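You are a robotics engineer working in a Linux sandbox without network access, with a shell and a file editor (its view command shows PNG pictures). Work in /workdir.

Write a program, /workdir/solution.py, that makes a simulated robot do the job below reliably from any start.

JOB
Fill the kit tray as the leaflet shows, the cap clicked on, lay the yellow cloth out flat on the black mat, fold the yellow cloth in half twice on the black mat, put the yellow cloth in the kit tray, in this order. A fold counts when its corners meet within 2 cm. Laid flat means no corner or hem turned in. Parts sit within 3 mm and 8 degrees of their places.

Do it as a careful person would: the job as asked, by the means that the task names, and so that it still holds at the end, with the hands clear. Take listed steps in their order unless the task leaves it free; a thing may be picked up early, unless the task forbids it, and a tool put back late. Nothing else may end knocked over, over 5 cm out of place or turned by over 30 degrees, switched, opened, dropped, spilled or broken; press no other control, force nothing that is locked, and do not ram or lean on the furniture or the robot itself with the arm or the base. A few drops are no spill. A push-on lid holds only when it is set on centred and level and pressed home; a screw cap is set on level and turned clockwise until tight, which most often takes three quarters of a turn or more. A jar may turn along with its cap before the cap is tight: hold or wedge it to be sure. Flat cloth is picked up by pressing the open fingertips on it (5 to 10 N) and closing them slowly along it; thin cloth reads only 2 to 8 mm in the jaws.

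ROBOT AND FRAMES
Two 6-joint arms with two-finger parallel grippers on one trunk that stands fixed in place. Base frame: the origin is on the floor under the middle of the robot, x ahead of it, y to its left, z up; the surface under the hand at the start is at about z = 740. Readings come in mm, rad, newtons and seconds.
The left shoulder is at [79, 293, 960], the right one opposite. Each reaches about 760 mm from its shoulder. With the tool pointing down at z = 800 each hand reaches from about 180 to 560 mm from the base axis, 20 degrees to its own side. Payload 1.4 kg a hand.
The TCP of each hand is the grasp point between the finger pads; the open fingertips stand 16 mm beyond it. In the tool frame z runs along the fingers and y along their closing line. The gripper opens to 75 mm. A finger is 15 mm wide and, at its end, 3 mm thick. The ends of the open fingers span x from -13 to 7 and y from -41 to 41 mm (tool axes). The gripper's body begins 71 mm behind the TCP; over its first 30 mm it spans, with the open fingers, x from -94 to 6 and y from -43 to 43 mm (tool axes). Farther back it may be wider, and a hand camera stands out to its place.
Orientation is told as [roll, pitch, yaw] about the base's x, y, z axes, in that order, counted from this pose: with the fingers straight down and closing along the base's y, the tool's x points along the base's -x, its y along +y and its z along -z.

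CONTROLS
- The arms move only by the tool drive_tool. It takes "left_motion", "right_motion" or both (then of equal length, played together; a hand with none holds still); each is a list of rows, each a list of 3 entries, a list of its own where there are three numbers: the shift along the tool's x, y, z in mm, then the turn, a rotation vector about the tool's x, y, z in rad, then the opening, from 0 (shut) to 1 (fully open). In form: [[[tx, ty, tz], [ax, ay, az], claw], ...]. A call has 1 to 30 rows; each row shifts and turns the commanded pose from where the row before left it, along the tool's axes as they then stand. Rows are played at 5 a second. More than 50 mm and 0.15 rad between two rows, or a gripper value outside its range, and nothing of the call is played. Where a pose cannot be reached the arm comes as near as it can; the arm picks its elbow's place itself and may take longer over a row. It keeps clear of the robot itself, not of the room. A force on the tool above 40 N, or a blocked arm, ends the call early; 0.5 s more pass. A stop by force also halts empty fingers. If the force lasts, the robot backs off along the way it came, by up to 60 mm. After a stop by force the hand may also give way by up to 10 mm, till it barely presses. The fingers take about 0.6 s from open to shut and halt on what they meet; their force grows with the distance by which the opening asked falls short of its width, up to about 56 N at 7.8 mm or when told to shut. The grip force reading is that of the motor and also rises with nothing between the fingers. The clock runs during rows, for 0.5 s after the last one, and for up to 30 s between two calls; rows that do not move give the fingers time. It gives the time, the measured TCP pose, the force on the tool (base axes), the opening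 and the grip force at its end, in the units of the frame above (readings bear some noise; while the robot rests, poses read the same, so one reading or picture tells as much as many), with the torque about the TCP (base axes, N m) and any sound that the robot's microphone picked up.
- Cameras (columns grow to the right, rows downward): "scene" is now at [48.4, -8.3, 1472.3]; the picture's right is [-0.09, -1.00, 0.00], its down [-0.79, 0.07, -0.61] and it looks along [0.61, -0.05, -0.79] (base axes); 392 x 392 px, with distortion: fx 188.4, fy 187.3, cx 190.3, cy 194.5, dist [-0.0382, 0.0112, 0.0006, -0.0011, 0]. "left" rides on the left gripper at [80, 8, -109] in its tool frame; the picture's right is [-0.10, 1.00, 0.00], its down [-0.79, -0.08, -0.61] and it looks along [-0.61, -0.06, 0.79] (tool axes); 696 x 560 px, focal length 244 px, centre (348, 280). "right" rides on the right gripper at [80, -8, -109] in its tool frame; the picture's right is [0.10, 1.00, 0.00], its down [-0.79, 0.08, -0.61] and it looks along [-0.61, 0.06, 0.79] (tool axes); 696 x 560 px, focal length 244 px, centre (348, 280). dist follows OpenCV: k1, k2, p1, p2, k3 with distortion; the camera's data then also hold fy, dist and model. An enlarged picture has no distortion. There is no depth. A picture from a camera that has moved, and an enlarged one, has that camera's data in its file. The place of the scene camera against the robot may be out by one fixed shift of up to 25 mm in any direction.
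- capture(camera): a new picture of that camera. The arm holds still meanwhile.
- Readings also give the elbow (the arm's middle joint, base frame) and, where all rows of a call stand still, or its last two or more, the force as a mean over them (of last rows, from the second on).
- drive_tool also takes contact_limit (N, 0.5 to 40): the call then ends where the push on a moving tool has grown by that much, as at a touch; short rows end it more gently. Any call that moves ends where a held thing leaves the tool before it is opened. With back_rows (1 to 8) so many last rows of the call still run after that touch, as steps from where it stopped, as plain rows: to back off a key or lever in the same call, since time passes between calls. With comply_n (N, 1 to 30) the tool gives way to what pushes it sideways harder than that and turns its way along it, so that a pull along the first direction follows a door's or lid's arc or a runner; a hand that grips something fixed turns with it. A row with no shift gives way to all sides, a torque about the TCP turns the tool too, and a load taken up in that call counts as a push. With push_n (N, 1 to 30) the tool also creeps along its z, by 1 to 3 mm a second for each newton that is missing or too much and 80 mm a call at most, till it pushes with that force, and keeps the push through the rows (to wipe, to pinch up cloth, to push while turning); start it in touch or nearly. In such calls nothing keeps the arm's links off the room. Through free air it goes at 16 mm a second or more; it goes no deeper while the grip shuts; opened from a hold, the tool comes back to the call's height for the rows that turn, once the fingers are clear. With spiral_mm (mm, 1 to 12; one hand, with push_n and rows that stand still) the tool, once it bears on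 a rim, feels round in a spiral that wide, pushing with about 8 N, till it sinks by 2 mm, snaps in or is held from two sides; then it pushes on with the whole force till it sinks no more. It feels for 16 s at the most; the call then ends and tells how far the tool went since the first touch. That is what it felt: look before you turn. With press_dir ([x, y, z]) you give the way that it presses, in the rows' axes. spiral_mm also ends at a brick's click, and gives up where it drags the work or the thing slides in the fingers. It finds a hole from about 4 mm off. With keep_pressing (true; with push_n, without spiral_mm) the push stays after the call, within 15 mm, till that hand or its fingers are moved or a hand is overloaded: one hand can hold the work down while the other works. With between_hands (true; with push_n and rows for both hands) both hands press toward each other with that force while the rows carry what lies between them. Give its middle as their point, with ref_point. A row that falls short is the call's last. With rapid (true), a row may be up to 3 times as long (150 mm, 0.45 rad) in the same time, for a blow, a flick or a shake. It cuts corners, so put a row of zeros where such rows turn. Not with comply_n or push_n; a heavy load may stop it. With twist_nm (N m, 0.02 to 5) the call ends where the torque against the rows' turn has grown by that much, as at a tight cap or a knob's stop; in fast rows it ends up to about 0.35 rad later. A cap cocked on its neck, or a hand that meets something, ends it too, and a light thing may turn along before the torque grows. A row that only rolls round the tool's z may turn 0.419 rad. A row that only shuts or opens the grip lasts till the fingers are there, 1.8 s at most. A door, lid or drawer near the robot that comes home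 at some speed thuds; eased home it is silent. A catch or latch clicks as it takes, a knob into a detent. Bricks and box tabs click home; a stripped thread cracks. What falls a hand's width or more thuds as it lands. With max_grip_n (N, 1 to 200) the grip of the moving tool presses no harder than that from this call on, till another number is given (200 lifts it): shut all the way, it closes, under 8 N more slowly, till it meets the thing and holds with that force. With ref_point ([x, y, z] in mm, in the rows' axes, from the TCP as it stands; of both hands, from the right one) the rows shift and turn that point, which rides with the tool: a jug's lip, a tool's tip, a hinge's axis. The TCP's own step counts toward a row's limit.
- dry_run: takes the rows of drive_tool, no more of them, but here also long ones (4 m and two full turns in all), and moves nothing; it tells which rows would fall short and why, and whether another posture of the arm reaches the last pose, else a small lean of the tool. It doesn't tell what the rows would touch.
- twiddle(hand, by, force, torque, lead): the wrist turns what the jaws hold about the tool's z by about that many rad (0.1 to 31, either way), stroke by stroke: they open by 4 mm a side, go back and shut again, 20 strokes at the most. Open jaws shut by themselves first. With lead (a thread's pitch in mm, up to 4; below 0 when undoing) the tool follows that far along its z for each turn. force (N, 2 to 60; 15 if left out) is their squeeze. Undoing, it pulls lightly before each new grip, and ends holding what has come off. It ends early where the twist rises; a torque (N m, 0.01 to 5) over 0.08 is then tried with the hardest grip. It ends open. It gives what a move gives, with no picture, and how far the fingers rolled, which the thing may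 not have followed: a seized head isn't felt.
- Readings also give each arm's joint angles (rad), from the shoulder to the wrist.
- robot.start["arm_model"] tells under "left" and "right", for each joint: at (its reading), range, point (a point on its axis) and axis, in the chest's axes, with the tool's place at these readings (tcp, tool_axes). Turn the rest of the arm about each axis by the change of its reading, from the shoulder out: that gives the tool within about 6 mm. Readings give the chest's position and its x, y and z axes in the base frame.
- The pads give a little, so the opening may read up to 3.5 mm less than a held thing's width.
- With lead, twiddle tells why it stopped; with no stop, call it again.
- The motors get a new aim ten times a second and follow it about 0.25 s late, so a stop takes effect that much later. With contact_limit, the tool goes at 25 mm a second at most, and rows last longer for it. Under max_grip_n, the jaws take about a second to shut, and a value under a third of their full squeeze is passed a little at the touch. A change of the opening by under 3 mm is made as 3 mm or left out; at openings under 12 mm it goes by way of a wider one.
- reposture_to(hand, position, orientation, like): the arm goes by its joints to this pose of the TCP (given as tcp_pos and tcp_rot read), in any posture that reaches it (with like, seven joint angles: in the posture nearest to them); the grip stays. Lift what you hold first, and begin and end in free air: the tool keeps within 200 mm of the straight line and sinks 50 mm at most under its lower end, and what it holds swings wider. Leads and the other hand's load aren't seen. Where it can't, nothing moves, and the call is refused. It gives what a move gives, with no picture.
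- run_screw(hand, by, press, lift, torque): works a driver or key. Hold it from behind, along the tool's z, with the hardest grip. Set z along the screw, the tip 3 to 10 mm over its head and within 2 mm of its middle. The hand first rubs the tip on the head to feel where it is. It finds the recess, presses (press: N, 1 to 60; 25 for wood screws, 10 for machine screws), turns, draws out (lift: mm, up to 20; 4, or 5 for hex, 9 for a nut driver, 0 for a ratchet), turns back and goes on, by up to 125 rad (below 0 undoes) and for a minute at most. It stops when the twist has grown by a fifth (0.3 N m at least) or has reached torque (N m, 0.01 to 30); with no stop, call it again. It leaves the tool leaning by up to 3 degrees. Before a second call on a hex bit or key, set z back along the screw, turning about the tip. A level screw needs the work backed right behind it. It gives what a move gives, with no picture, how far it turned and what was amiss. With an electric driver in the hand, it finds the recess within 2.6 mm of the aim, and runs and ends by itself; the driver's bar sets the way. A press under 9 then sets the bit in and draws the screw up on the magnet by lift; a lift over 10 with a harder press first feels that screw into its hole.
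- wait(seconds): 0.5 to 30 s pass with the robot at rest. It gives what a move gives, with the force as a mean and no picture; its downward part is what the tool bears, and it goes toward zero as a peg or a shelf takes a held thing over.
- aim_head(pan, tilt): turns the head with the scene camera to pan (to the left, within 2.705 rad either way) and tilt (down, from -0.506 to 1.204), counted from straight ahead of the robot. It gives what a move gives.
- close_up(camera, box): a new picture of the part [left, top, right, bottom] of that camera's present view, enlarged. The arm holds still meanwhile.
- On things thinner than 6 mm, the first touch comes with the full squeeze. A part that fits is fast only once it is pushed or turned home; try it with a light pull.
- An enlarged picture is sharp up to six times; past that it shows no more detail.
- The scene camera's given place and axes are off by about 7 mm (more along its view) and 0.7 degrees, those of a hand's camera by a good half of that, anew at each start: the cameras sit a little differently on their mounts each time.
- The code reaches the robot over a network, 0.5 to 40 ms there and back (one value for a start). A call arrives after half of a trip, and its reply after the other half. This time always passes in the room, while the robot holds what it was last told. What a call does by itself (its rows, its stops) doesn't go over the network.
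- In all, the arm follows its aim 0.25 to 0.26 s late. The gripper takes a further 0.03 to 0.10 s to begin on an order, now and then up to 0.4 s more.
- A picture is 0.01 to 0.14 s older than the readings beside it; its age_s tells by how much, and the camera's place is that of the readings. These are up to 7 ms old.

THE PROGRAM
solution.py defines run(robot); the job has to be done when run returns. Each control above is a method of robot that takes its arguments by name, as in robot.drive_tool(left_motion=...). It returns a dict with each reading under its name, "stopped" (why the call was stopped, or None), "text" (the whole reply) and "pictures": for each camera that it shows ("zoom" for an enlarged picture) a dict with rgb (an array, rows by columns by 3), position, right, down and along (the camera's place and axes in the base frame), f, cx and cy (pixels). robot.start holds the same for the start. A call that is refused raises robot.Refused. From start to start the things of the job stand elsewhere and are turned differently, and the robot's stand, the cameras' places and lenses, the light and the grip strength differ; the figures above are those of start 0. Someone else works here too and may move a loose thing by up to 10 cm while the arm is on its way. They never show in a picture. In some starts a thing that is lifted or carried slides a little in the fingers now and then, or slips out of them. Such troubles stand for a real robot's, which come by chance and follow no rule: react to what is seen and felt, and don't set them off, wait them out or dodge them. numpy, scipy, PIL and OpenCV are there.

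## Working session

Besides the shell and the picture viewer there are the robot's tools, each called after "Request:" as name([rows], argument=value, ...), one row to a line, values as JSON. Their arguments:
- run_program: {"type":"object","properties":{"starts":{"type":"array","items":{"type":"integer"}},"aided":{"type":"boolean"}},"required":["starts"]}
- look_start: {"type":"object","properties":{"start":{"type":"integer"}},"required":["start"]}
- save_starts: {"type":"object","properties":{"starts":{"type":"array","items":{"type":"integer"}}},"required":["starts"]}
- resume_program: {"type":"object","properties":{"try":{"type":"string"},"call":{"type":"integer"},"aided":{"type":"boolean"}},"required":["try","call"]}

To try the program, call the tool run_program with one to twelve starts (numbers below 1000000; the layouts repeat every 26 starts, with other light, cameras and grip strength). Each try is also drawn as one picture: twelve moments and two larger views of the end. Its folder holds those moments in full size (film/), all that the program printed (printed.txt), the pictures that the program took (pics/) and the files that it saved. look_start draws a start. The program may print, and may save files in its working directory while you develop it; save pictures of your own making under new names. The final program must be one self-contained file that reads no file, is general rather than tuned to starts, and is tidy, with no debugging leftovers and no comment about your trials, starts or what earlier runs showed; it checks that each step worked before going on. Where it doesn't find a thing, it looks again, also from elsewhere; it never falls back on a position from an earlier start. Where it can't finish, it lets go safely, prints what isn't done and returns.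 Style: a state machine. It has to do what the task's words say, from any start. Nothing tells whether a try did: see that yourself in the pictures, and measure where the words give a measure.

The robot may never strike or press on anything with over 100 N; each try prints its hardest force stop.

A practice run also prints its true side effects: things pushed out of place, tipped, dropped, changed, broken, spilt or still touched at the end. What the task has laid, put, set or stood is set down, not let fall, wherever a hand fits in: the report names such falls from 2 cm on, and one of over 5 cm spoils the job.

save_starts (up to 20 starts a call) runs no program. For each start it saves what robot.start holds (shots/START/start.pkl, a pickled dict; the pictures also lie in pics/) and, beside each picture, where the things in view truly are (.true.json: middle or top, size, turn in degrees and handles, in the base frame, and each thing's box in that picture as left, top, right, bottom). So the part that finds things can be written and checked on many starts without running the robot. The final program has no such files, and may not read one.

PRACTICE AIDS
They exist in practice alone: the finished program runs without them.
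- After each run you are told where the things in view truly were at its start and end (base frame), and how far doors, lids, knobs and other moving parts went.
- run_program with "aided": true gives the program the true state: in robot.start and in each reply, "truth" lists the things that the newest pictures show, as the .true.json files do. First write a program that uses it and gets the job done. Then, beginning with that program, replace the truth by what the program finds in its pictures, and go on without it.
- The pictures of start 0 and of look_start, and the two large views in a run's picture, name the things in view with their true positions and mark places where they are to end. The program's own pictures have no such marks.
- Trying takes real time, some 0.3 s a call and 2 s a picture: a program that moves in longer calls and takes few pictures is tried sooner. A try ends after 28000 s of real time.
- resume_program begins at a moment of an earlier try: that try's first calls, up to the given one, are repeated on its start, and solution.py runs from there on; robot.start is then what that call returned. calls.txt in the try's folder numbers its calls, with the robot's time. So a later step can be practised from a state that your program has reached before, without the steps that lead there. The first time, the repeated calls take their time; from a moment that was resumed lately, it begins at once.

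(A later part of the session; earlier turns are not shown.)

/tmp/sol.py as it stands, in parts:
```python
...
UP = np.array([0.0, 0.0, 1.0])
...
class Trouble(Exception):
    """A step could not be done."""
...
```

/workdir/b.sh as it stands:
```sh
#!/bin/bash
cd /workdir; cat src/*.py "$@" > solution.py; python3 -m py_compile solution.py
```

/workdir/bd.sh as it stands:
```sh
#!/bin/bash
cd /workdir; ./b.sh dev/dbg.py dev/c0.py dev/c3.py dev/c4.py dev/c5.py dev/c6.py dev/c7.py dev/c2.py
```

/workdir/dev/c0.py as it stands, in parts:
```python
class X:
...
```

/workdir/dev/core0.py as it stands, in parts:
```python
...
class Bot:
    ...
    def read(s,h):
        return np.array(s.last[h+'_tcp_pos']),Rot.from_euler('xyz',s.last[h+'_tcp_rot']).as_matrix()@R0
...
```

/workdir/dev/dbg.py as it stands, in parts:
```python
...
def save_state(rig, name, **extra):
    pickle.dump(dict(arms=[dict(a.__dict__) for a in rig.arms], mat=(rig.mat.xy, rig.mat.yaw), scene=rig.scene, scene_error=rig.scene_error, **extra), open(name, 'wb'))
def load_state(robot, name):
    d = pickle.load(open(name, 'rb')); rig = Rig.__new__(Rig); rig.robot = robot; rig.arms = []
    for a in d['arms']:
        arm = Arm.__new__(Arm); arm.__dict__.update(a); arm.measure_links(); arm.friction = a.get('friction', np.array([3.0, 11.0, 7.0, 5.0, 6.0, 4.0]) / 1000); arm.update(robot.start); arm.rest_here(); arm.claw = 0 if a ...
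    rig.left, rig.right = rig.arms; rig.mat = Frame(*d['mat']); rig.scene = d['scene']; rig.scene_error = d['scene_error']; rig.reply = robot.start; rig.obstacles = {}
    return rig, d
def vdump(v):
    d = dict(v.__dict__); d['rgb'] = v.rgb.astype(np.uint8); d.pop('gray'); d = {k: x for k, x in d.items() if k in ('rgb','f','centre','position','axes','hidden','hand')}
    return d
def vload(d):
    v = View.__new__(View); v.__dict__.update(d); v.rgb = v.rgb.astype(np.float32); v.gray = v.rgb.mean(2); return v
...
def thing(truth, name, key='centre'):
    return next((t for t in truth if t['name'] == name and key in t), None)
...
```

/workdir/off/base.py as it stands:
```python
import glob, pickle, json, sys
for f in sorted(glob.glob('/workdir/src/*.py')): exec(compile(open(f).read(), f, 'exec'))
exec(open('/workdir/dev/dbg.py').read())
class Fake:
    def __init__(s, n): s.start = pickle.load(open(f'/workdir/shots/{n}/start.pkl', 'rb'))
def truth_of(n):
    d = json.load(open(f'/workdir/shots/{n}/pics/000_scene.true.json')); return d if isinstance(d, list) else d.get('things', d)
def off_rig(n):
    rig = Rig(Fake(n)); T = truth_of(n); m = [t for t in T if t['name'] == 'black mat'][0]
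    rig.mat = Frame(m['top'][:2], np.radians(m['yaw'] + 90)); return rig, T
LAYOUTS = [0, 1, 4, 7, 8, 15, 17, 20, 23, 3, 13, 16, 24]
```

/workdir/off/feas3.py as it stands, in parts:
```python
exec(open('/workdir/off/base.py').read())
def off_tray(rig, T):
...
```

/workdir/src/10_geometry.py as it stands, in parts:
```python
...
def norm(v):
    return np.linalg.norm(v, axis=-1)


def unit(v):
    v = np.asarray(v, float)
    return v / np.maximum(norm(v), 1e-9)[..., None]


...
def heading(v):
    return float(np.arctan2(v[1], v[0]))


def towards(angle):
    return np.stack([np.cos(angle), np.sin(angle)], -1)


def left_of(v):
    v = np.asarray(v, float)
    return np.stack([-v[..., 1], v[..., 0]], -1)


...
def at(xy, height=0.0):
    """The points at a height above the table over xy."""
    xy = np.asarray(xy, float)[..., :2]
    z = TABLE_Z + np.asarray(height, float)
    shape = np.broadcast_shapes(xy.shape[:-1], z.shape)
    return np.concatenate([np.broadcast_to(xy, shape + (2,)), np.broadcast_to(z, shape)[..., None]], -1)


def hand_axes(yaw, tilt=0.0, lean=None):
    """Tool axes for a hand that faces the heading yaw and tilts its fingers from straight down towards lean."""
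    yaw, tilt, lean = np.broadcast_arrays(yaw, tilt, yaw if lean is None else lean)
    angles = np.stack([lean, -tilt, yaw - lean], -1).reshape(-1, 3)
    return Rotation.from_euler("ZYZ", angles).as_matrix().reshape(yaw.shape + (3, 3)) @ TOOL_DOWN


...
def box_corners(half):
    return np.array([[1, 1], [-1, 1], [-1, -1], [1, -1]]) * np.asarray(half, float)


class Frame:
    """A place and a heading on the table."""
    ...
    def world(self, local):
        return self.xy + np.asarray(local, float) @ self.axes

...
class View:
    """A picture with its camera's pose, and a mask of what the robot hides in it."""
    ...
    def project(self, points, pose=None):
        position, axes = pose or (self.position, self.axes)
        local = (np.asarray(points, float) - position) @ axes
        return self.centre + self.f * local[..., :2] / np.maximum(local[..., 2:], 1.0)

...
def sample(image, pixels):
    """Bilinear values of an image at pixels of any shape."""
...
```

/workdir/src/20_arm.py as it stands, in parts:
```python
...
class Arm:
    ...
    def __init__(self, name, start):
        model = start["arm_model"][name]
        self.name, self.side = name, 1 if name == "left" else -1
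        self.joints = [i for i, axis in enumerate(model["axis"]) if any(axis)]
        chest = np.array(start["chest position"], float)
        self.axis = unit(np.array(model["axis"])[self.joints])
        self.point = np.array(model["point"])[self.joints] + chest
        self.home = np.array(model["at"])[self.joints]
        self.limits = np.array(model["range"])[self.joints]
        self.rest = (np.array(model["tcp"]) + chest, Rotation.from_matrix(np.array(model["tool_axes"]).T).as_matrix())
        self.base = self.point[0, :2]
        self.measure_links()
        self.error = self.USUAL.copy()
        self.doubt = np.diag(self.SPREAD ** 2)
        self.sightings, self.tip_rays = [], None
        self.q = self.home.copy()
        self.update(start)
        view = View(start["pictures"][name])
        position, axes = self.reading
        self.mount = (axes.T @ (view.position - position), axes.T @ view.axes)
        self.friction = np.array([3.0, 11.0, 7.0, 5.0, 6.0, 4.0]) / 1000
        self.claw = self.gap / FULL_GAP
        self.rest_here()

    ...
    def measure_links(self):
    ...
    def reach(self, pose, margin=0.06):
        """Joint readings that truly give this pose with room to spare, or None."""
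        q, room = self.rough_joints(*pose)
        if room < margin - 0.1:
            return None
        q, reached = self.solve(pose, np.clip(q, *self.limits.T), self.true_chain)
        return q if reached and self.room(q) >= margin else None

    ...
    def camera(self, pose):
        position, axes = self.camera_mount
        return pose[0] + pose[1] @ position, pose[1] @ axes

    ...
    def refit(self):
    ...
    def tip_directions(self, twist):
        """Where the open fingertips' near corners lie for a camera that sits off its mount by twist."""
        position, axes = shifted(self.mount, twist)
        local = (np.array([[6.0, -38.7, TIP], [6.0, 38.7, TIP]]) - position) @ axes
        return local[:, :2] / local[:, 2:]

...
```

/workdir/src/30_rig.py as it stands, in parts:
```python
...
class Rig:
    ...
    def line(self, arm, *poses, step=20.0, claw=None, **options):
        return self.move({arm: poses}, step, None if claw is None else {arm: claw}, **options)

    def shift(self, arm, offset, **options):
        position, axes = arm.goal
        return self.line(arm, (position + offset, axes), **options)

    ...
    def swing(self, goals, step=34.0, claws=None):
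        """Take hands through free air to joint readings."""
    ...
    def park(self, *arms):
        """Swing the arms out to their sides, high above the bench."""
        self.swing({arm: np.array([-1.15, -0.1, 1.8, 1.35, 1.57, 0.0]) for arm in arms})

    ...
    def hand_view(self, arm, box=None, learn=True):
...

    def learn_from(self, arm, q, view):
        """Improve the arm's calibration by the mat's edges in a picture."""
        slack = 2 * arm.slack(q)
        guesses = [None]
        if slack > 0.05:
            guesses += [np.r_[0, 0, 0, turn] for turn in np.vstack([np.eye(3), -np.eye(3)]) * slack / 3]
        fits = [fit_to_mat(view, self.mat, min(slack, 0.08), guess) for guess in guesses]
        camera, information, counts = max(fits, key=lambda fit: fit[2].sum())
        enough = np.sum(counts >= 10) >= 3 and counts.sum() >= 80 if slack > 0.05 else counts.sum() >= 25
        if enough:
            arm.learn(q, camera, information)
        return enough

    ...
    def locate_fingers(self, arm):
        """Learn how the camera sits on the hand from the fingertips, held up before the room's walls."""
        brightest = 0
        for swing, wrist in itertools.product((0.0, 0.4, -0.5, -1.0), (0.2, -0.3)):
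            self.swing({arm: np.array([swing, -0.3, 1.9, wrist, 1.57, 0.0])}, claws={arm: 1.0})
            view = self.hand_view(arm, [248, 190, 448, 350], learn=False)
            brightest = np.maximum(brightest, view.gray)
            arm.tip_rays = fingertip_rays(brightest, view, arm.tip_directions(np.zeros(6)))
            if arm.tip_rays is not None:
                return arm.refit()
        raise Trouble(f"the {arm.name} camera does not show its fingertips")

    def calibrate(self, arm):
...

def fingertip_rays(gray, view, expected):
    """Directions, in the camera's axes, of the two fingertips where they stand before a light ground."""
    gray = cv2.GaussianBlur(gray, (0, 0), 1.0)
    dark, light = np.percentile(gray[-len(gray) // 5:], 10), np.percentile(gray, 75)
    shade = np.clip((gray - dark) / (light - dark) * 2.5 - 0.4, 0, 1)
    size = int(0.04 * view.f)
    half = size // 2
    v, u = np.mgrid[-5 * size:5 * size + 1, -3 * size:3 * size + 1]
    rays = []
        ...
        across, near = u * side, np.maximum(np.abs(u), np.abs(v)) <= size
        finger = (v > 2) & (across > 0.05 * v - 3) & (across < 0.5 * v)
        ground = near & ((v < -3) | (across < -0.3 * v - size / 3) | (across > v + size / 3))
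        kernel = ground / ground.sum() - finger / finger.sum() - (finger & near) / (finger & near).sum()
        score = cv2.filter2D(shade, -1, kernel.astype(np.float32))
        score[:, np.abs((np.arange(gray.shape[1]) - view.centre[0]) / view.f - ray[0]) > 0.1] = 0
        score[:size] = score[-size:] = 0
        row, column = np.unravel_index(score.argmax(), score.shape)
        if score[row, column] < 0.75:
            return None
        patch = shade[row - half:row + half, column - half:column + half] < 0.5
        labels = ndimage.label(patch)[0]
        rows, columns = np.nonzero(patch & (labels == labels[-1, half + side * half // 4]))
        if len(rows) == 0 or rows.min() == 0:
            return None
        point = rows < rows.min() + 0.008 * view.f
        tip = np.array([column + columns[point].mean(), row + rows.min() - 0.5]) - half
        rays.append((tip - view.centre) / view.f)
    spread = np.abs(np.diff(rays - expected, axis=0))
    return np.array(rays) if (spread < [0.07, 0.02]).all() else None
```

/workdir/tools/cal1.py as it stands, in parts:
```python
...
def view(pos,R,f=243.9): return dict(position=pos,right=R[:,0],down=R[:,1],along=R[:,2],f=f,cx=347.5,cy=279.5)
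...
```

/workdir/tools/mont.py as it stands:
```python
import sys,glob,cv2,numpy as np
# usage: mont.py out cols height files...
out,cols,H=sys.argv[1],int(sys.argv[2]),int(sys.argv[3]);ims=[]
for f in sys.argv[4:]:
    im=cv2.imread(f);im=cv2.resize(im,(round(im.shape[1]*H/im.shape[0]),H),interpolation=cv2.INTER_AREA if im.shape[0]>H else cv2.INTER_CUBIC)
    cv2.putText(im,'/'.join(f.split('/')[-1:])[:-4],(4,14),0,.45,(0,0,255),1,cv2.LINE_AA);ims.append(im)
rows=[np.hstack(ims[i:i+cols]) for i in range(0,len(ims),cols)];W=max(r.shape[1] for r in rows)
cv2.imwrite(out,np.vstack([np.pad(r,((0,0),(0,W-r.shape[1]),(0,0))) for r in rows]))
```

View /workdir/view/a.png

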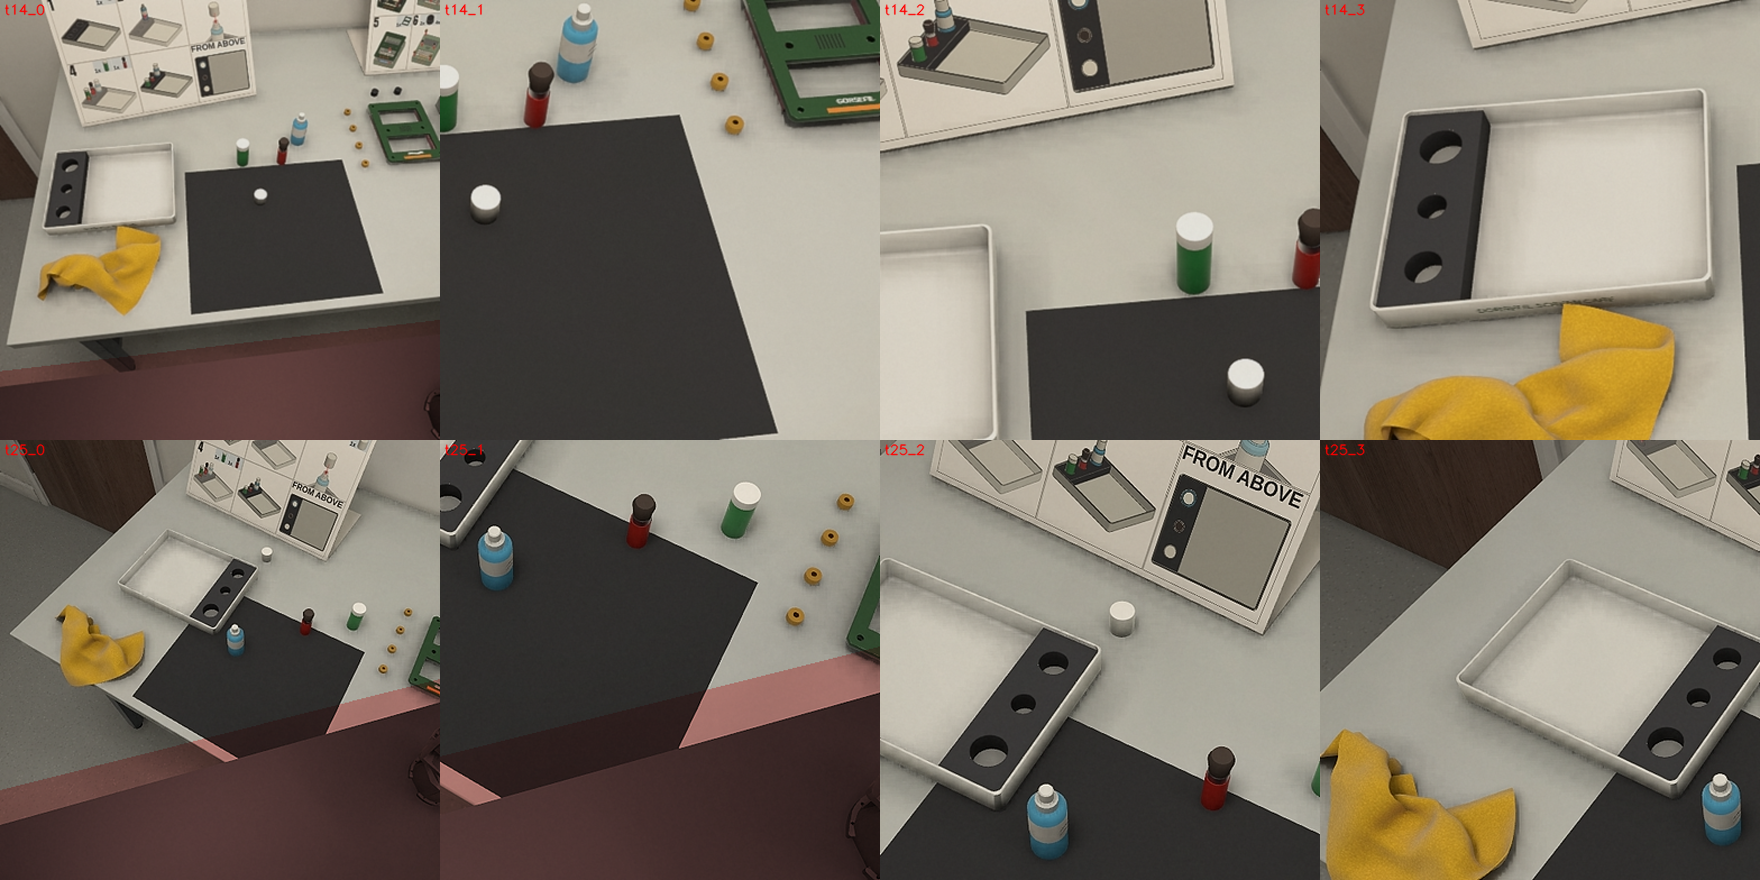

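View /workdir/view/b.png

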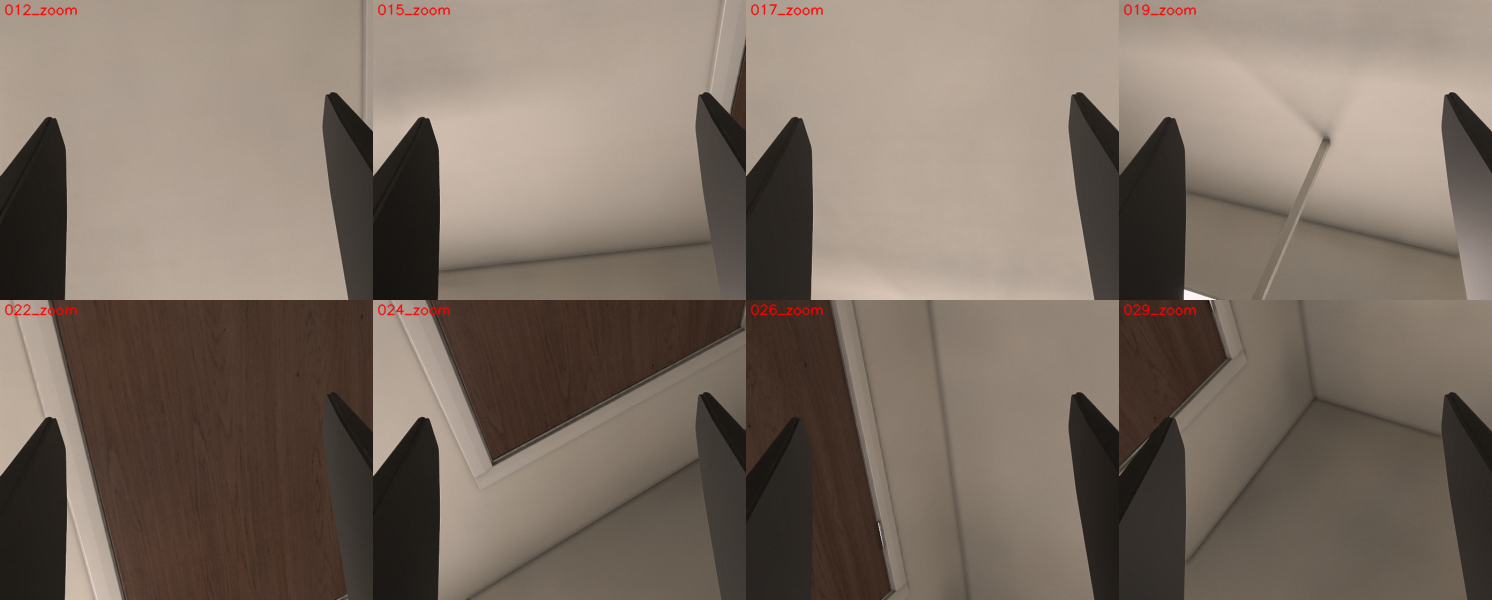

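```bash
cd /workdir; cat > off/f23.py <<'E'
exec(open('/workdir/off/base.py').read())
import inspect
rig,T=off_rig(23); arm=rig.left; b=0
src=open('/workdir/src/30_rig.py').read(); src=src[src.index('def fingertip_rays'):].replace("        if score[row, column] < 0.75","        print(side,row,column,score[row,column])\n        if score[row, column] < 0.75").replace("    return np.array(rays) if","    print(spread, rays, expected)\n    return np.array(rays) if"); exec(src)
for f in sorted(glob.glob('/workdir/runs/115_start23/pics/*zoom.png'))[-8:-5]:
    j=json.load(open(f[:-3]+'json')); j['rgb']=cv2.imread(f)[...,::-1]; v=View(j); b=np.maximum(b,v.gray); print(fingertip_rays(b,v,arm.tip_directions(np.zeros(6))), v.f, v.gray.shape)
E
python3 off/f23.py
```

```text
-1 217 93 1.0
1 170 623 0.88074815
[[0.09 0.01]] [array([-0.3 , -0.11]), array([ 0.32, -0.17])] [[-0.27 -0.1 ]
 [ 0.27 -0.14]]
None 848.7 (560, 696)
-1 217 93 1.0
1 170 624 0.7702339
[[0.09 0.01]] [array([-0.3 , -0.11]), array([ 0.32, -0.17])] [[-0.27 -0.1 ]
 [ 0.27 -0.14]]
None 848.7 (560, 696)
-1 217 93 1.0
1 170 623 0.89267796
[[0.09 0.01]] [array([-0.3 , -0.11]), array([ 0.32, -0.17])] [[-0.27 -0.1 ]
 [ 0.27 -0.14]]
None 848.7 (560, 696)
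```

```bash
cd /workdir; python3 - <<'E'
p='src/30_rig.py'; s=open(p).read()
s=s.replace("(spread < [0.07, 0.02])","(spread < [0.14, 0.03])")
s=s.replace('''                return arm.refit()
        raise Trouble(f"the {arm.name} camera does not show its fingertips")
''','''                return arm.refit()
''')
s=s.replace('''    def learn_from(self''','''    def hand_zoom(self, arm, points, margin=6):
        """A picture of a hand's camera, enlarged round these points."""
        whole = arm.lens
        pixels = whole.project(points, arm.camera(arm.pose))
        size = np.array(whole.gray.shape[::-1])
        half = size / 2 * np.clip(((np.ptp(pixels, axis=0) + 2 * margin) / size).max(), 1 / 6, 1)
        middle = np.clip((pixels.min(0) + pixels.max(0)) / 2, half, size - half)
        return self.hand_view(arm, np.rint(np.r_[middle - half, middle + half]), learn=False)

    def learn_from(self''')
open(p,'w').write(s)
p='src/20_arm.py'; s=open(p).read()
s=s.replace('''        view = View(start["pictures"][name])
        position, axes = self.reading
        self.mount = (axes.T @ (view.position - position), axes.T @ view.axes)''','''        self.lens = View(start["pictures"][name])
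        position, axes = self.reading
        self.mount = (axes.T @ (self.lens.position - position), axes.T @ self.lens.axes)''')
open(p,'w').write(s)
p='dev/dbg.py'; s=open(p).read()
s=s.replace("arms=[dict(a.__dict__) for a in rig.arms]","arms=[{k: v for k, v in a.__dict__.items() if k != 'lens'} for a in rig.arms]")
s=s.replace("arm.measure_links();","arm.measure_links(); arm.lens = View(pickle.load(open('/workdir/shots/%d/start.pkl' % int(name.split('start')[-1].split('/')[0]), 'rb'))['pictures'][arm.name]);")
open(p,'w').write(s)
E
cat > dev/p1.py <<'E'
@guard
def run(robot):
    x = X(robot, '/workdir/runs/115_start14/state.pkl'); rig = x.rig; l, r = rig.arms; out = []
    for name, h in (('screen spray', 87), ('dust brush', 72), ('swab tube', 66), ('spray cap', 26)):
        p = x.W(thing(x.T, name)['centre'])[:2]; d = unit(p - r.base); R = hand_axes(heading(d), .75)
        rig.swing({r: r.reach((at(p - d * 70, 150), R))}); rig.line(r, (at(p - d * 60, 105 if name != 'screen spray' else 115), R))
        v = rig.hand_zoom(r, np.vstack([at(p + box_corners([22, 22]), k) for k in (0, h)])); out.append((name, p, vdump(v))); cv2.imwrite(f's{len(out)}.png', v.rgb[..., ::-1]); rig.shift(r, UP * 45)
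    rig.park(r); t = thing(x.T, 'kit tray'); F = Frame(x.W(t['centre'])[:2], np.radians(t['yaw'] + 90)); p = F.world([0, 92])
    for yaw, back in ((0, 60), (-.9, 20), (.5, 20)):
        R = hand_axes(yaw, .3); rig.swing({l: l.reach((at(p - towards(yaw) * back + [-30, 0], 110), R))})
        v = rig.hand_zoom(l, at(F.world([0, 92] + box_corners([100, 40])), 28)); out.append(('tray', (F.xy, F.yaw), vdump(v))); cv2.imwrite(f's{len(out)}.png', v.rgb[..., ::-1])
    pickle.dump(out, open('close.pkl', 'wb'))
E
./b.sh dev/dbg.py dev/c0.py dev/p1.py
```

```text
(no output)
```

Request:
resume_program(try="runs/115_start14", call=51, aided=true)

```text
start 14: the program ran to its end; ended at 87 s after 19 calls; force stops 0; side effects: none; picture: runs/116_start14/film.png
truly, at the start (base frame, mm): screen spray middle [640.0, -219.0, 784.0], turned -47.0 degrees; dust brush middle [585.0, -173.0, 776.0], turned 101.0 degrees; swab tube middle [591.0, -88.0, 773.0], turned 122.0 degrees; spray cap middle [489.0, -113.0, 753.0], turned 57.0 degrees; yellow cloth middle [362.0, 198.0, 759.0], its own corners [[320.0, 298.0, 741.0], [368.0, 220.0, 741.0], [449.0, 172.0, 757.0], [278.0, 156.0, 741.0]], 30% lying open; black mat top [422.0, -135.0, 740.0], turned -90.0 degrees; kit tray top [545.0, 154.0, 744.0], turned -90.0 degrees; kit tray middle [545.0, 185.0, 755.0], turned -90.0 degrees; thumb nut middle [555.0, -355.0, 745.0], turned -90.0 degrees; thumb nut middle [607.0, -355.0, 745.0], turned -90.0 degrees; face plate middle [635.0, -470.0, 755.0], turned -90.0 degrees; panel rest middle [635.0, -470.0, 746.0], turned -90.0 degrees
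truly, at the end (base frame, mm): screen spray middle [640.0, -219.0, 784.0], turned -47.0 degrees; dust brush middle [585.0, -173.0, 776.0], turned 101.0 degrees; swab tube middle [591.0, -88.0, 773.0], turned 122.0 degrees; spray cap middle [489.0, -113.0, 753.0], turned 57.0 degrees; yellow cloth middle [362.0, 198.0, 759.0], its own corners [[320.0, 298.0, 741.0], [368.0, 220.0, 741.0], [449.0, 172.0, 757.0], [278.0, 156.0, 741.0]], 30% lying open; black mat top [422.0, -135.0, 740.0], turned -90.0 degrees; kit tray top [545.0, 154.0, 744.0], turned -90.0 degrees
[ WARN:0@42.717] global loadsave.cpp:1063 imwrite_ Unsupported depth image for selected encoder is fallbacked to CV_8U.
```

```bash
cd /workdir; cat runs/116*/log.txt; python3 tools/mont.py view/a.png 4 380 runs/116*/s?.png
```

```text
CRASH Traceback (most recent call last):
  File "solution.py", line 1602, in run
    try: fn(robot)
         ~~^^^^^^^
  File "solution.py", line 1639, in run
    rig.park(r); t = thing(x.T, 'kit tray'); F = Frame(x.W(t['centre'])[:2], np.radians(t['yaw'] + 90)); p = F.world([0, 92])
                                                           ~^^^^^^^^^^
TypeError: 'NoneType' object is not subscriptable
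```

View /workdir/view/a.png

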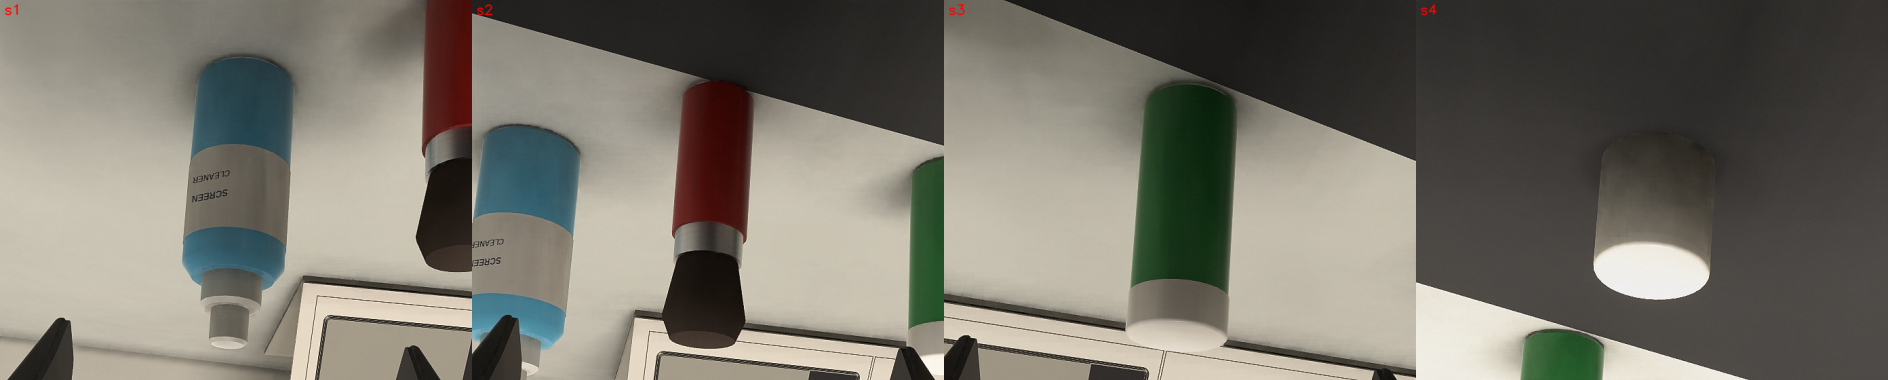

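```bash
cd /workdir; sed -i "s|t = thing(x.T, 'kit tray'); F = Frame(x.W(t\['centre'\])\[:2\], np.radians(t\['yaw'\] + 90))|F = Frame(x.W([545, 185, 0])[:2], rig.mat.yaw)|; s|v.rgb\[..., ::-1\])|v.rgb[..., ::-1].astype(np.uint8))|g" dev/p1.py; ./b.sh dev/dbg.py dev/c0.py dev/p1.py
cat > off/rect.py <<'E'
exec(open('/workdir/off/base.py').read())
out = pickle.load(open(sorted(glob.glob('/workdir/runs/*/close.pkl'))[-1], 'rb')); ims = []; k = 6
for name, p, d in out[:4]:
    v = vload(d); side = left_of(unit(p - v.position[:2])); z, u = np.mgrid[95:-8:-1 / k, -22:22:1 / k]
    im = sample(v.rgb, v.project(at(p + u[..., None] * side, z)))[..., ::-1].astype(np.uint8).copy()
    for h in range(0, 91, 10): cv2.line(im, (0, (95 - h) * k), (20, (95 - h) * k), (0, 0, 255)); cv2.putText(im, str(h), (22, (95 - h) * k + 4), 0, .4, (0, 0, 255))
    for q in range(-20, 21, 5): cv2.line(im, ((q + 22) * k, 0), ((q + 22) * k, 12 if q % 10 else 24), (0, 0, 255))
    print(name, 'elev', np.degrees(np.arctan2(v.position[2] - 780, norm(p - v.position[:2]))).round(), norm(p - v.position[:2]).round(), (v.position[2] - 740).round()); ims.append(im)
k = 3
for name, (xy, yaw), d in out[4:]:
    v = vload(d); F = Frame(xy, yaw); a, b = np.mgrid[103:-103:-1 / k, 132:52:-1 / k]
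    im = np.clip(sample(v.rgb, v.project(at(F.world(np.stack([a, b], -1)), 28)))[..., ::-1] * 1.6, 0, 255).astype(np.uint8).copy()
    for h in range(-100, 101, 20): cv2.line(im, (0, (103 - h) * k), (8, (103 - h) * k), (0, 0, 255)); cv2.putText(im, str(h), (8, (103 - h) * k + 4), 0, .35, (0, 0, 255))
    for q in range(60, 131, 10): cv2.line(im, ((132 - q) * k, 0), ((132 - q) * k, 10), (0, 0, 255))
    ims.append(im[:618])
cv2.imwrite('/workdir/view/a.png', np.hstack([im[:618] for im in ims]))
E
```

```text
(no output)
```

Request:
resume_program(try="runs/115_start14", call=51, aided=true)

```text
start 14: the program ran to its end; ended at 98 s after 26 calls; force stops 0; side effects: none; picture: runs/117_start14/film.png
truly, at the start (base frame, mm): screen spray middle [640.0, -219.0, 784.0], turned -47.0 degrees; dust brush middle [585.0, -173.0, 776.0], turned 101.0 degrees; swab tube middle [591.0, -88.0, 773.0], turned 122.0 degrees; spray cap middle [489.0, -113.0, 753.0], turned 57.0 degrees; yellow cloth middle [362.0, 198.0, 759.0], its own corners [[320.0, 298.0, 741.0], [368.0, 220.0, 741.0], [449.0, 172.0, 757.0], [278.0, 156.0, 741.0]], 30% lying open; black mat top [422.0, -135.0, 740.0], turned -90.0 degrees; kit tray top [545.0, 154.0, 744.0], turned -90.0 degrees; kit tray middle [545.0, 185.0, 755.0], turned -90.0 degrees; thumb nut middle [555.0, -355.0, 745.0], turned -90.0 degrees; thumb nut middle [607.0, -355.0, 745.0], turned -90.0 degrees; face plate middle [635.0, -470.0, 755.0], turned -90.0 degrees; panel rest middle [635.0, -470.0, 746.0], turned -90.0 degrees
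truly, at the end (base frame, mm): screen spray middle [640.0, -219.0, 784.0], turned -47.0 degrees; dust brush middle [585.0, -173.0, 776.0], turned 101.0 degrees; swab tube middle [591.0, -88.0, 773.0], turned 122.0 degrees; spray cap middle [489.0, -113.0, 753.0], turned 57.0 degrees; yellow cloth middle [362.0, 198.0, 759.0], its own corners [[320.0, 298.0, 741.0], [368.0, 220.0, 741.0], [449.0, 172.0, 757.0], [278.0, 156.0, 741.0]], 30% lying open; black mat top [422.0, -135.0, 740.0], turned -90.0 degrees; kit tray top [545.0, 154.0, 744.0], turned -90.0 degrees; kit tray middle [545.0, 185.0, 755.0], turned -90.0 degrees; care kit leaflet middle [855.0, 77.0, 873.0], turned -81.0 degrees
```

```bash
cd /workdir; cat runs/117*/log.txt; python3 off/rect.py
```

```text
screen spray elev 27.0 198.0 139.0
dust brush elev 24.0 198.0 128.0
swab tube elev 24.0 197.0 129.0
spray cap elev 24.0 197.0 128.0cat: 'runs/117*/log.txt': No such file or directory
```

View /workdir/view/a.png

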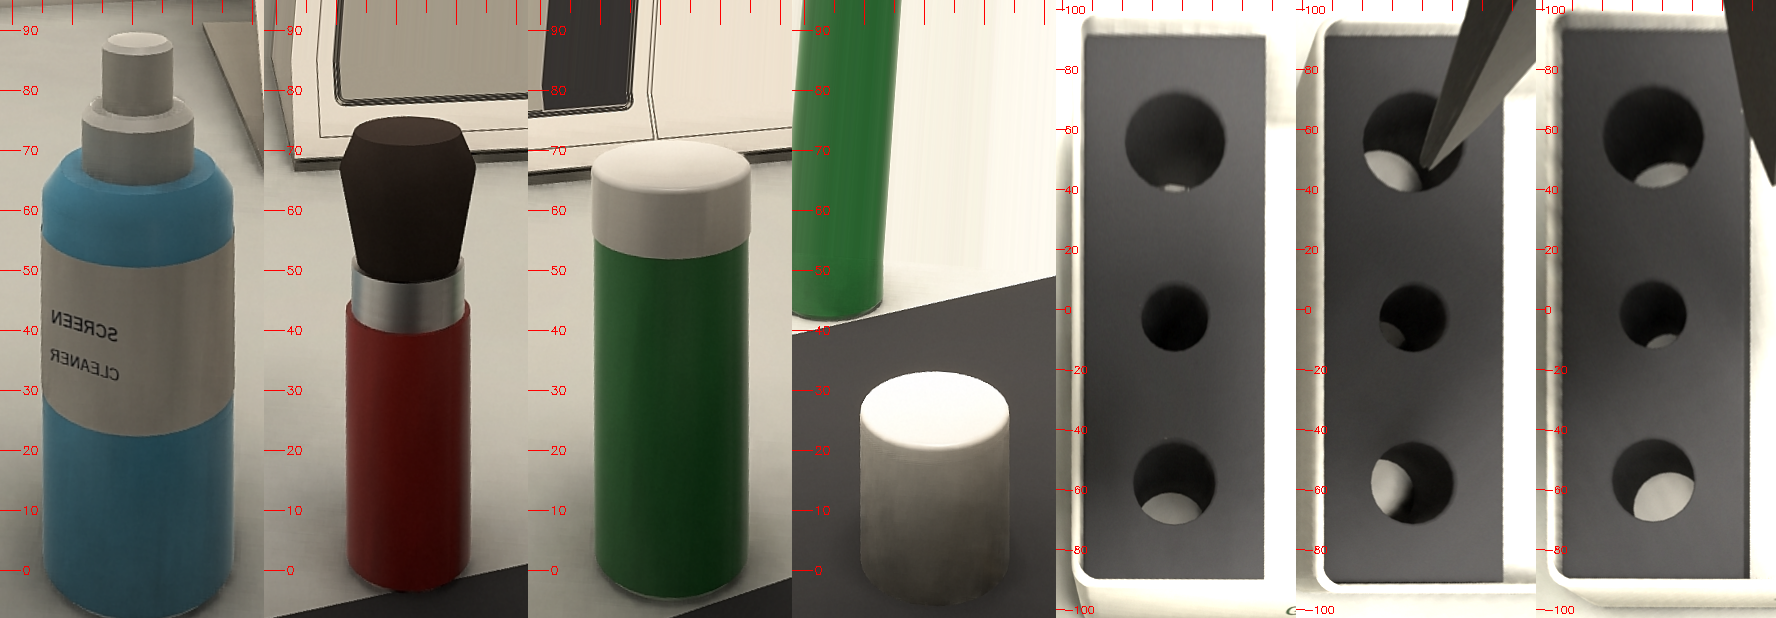

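```bash
cd /workdir; python3 - <<'E'
import pickle, cv2, numpy as np
for n in (17,3,20):
    d=pickle.load(open(f'runs/115_start{n}/state.pkl','rb')); v=d['wide']
    im=v['rgb'].copy(); im[v['hidden']>0]=im[v['hidden']>0]*[1,.7,.7]; cv2.imwrite(f'view/t{n}.png', im[...,::-1])
print([a['limits'].round(2).tolist() for a in d['arms']][0], d['arms'][0]['senses'], d['arms'][1]['senses'])
E
python3 tools/mont.py view/a.png 3 520 view/t17.png view/t3.png view/t20.png
```

```text
[[-2.58, 3.02], [-1.54, 2.06], [0.03, 3.05], [-1.54, 1.54], [0.03, 3.11], [-2.06, 2.06]] [-1.  1.  1.  1.  1. -1.] [ 1.  1.  1.  1. -1.  1.]
```

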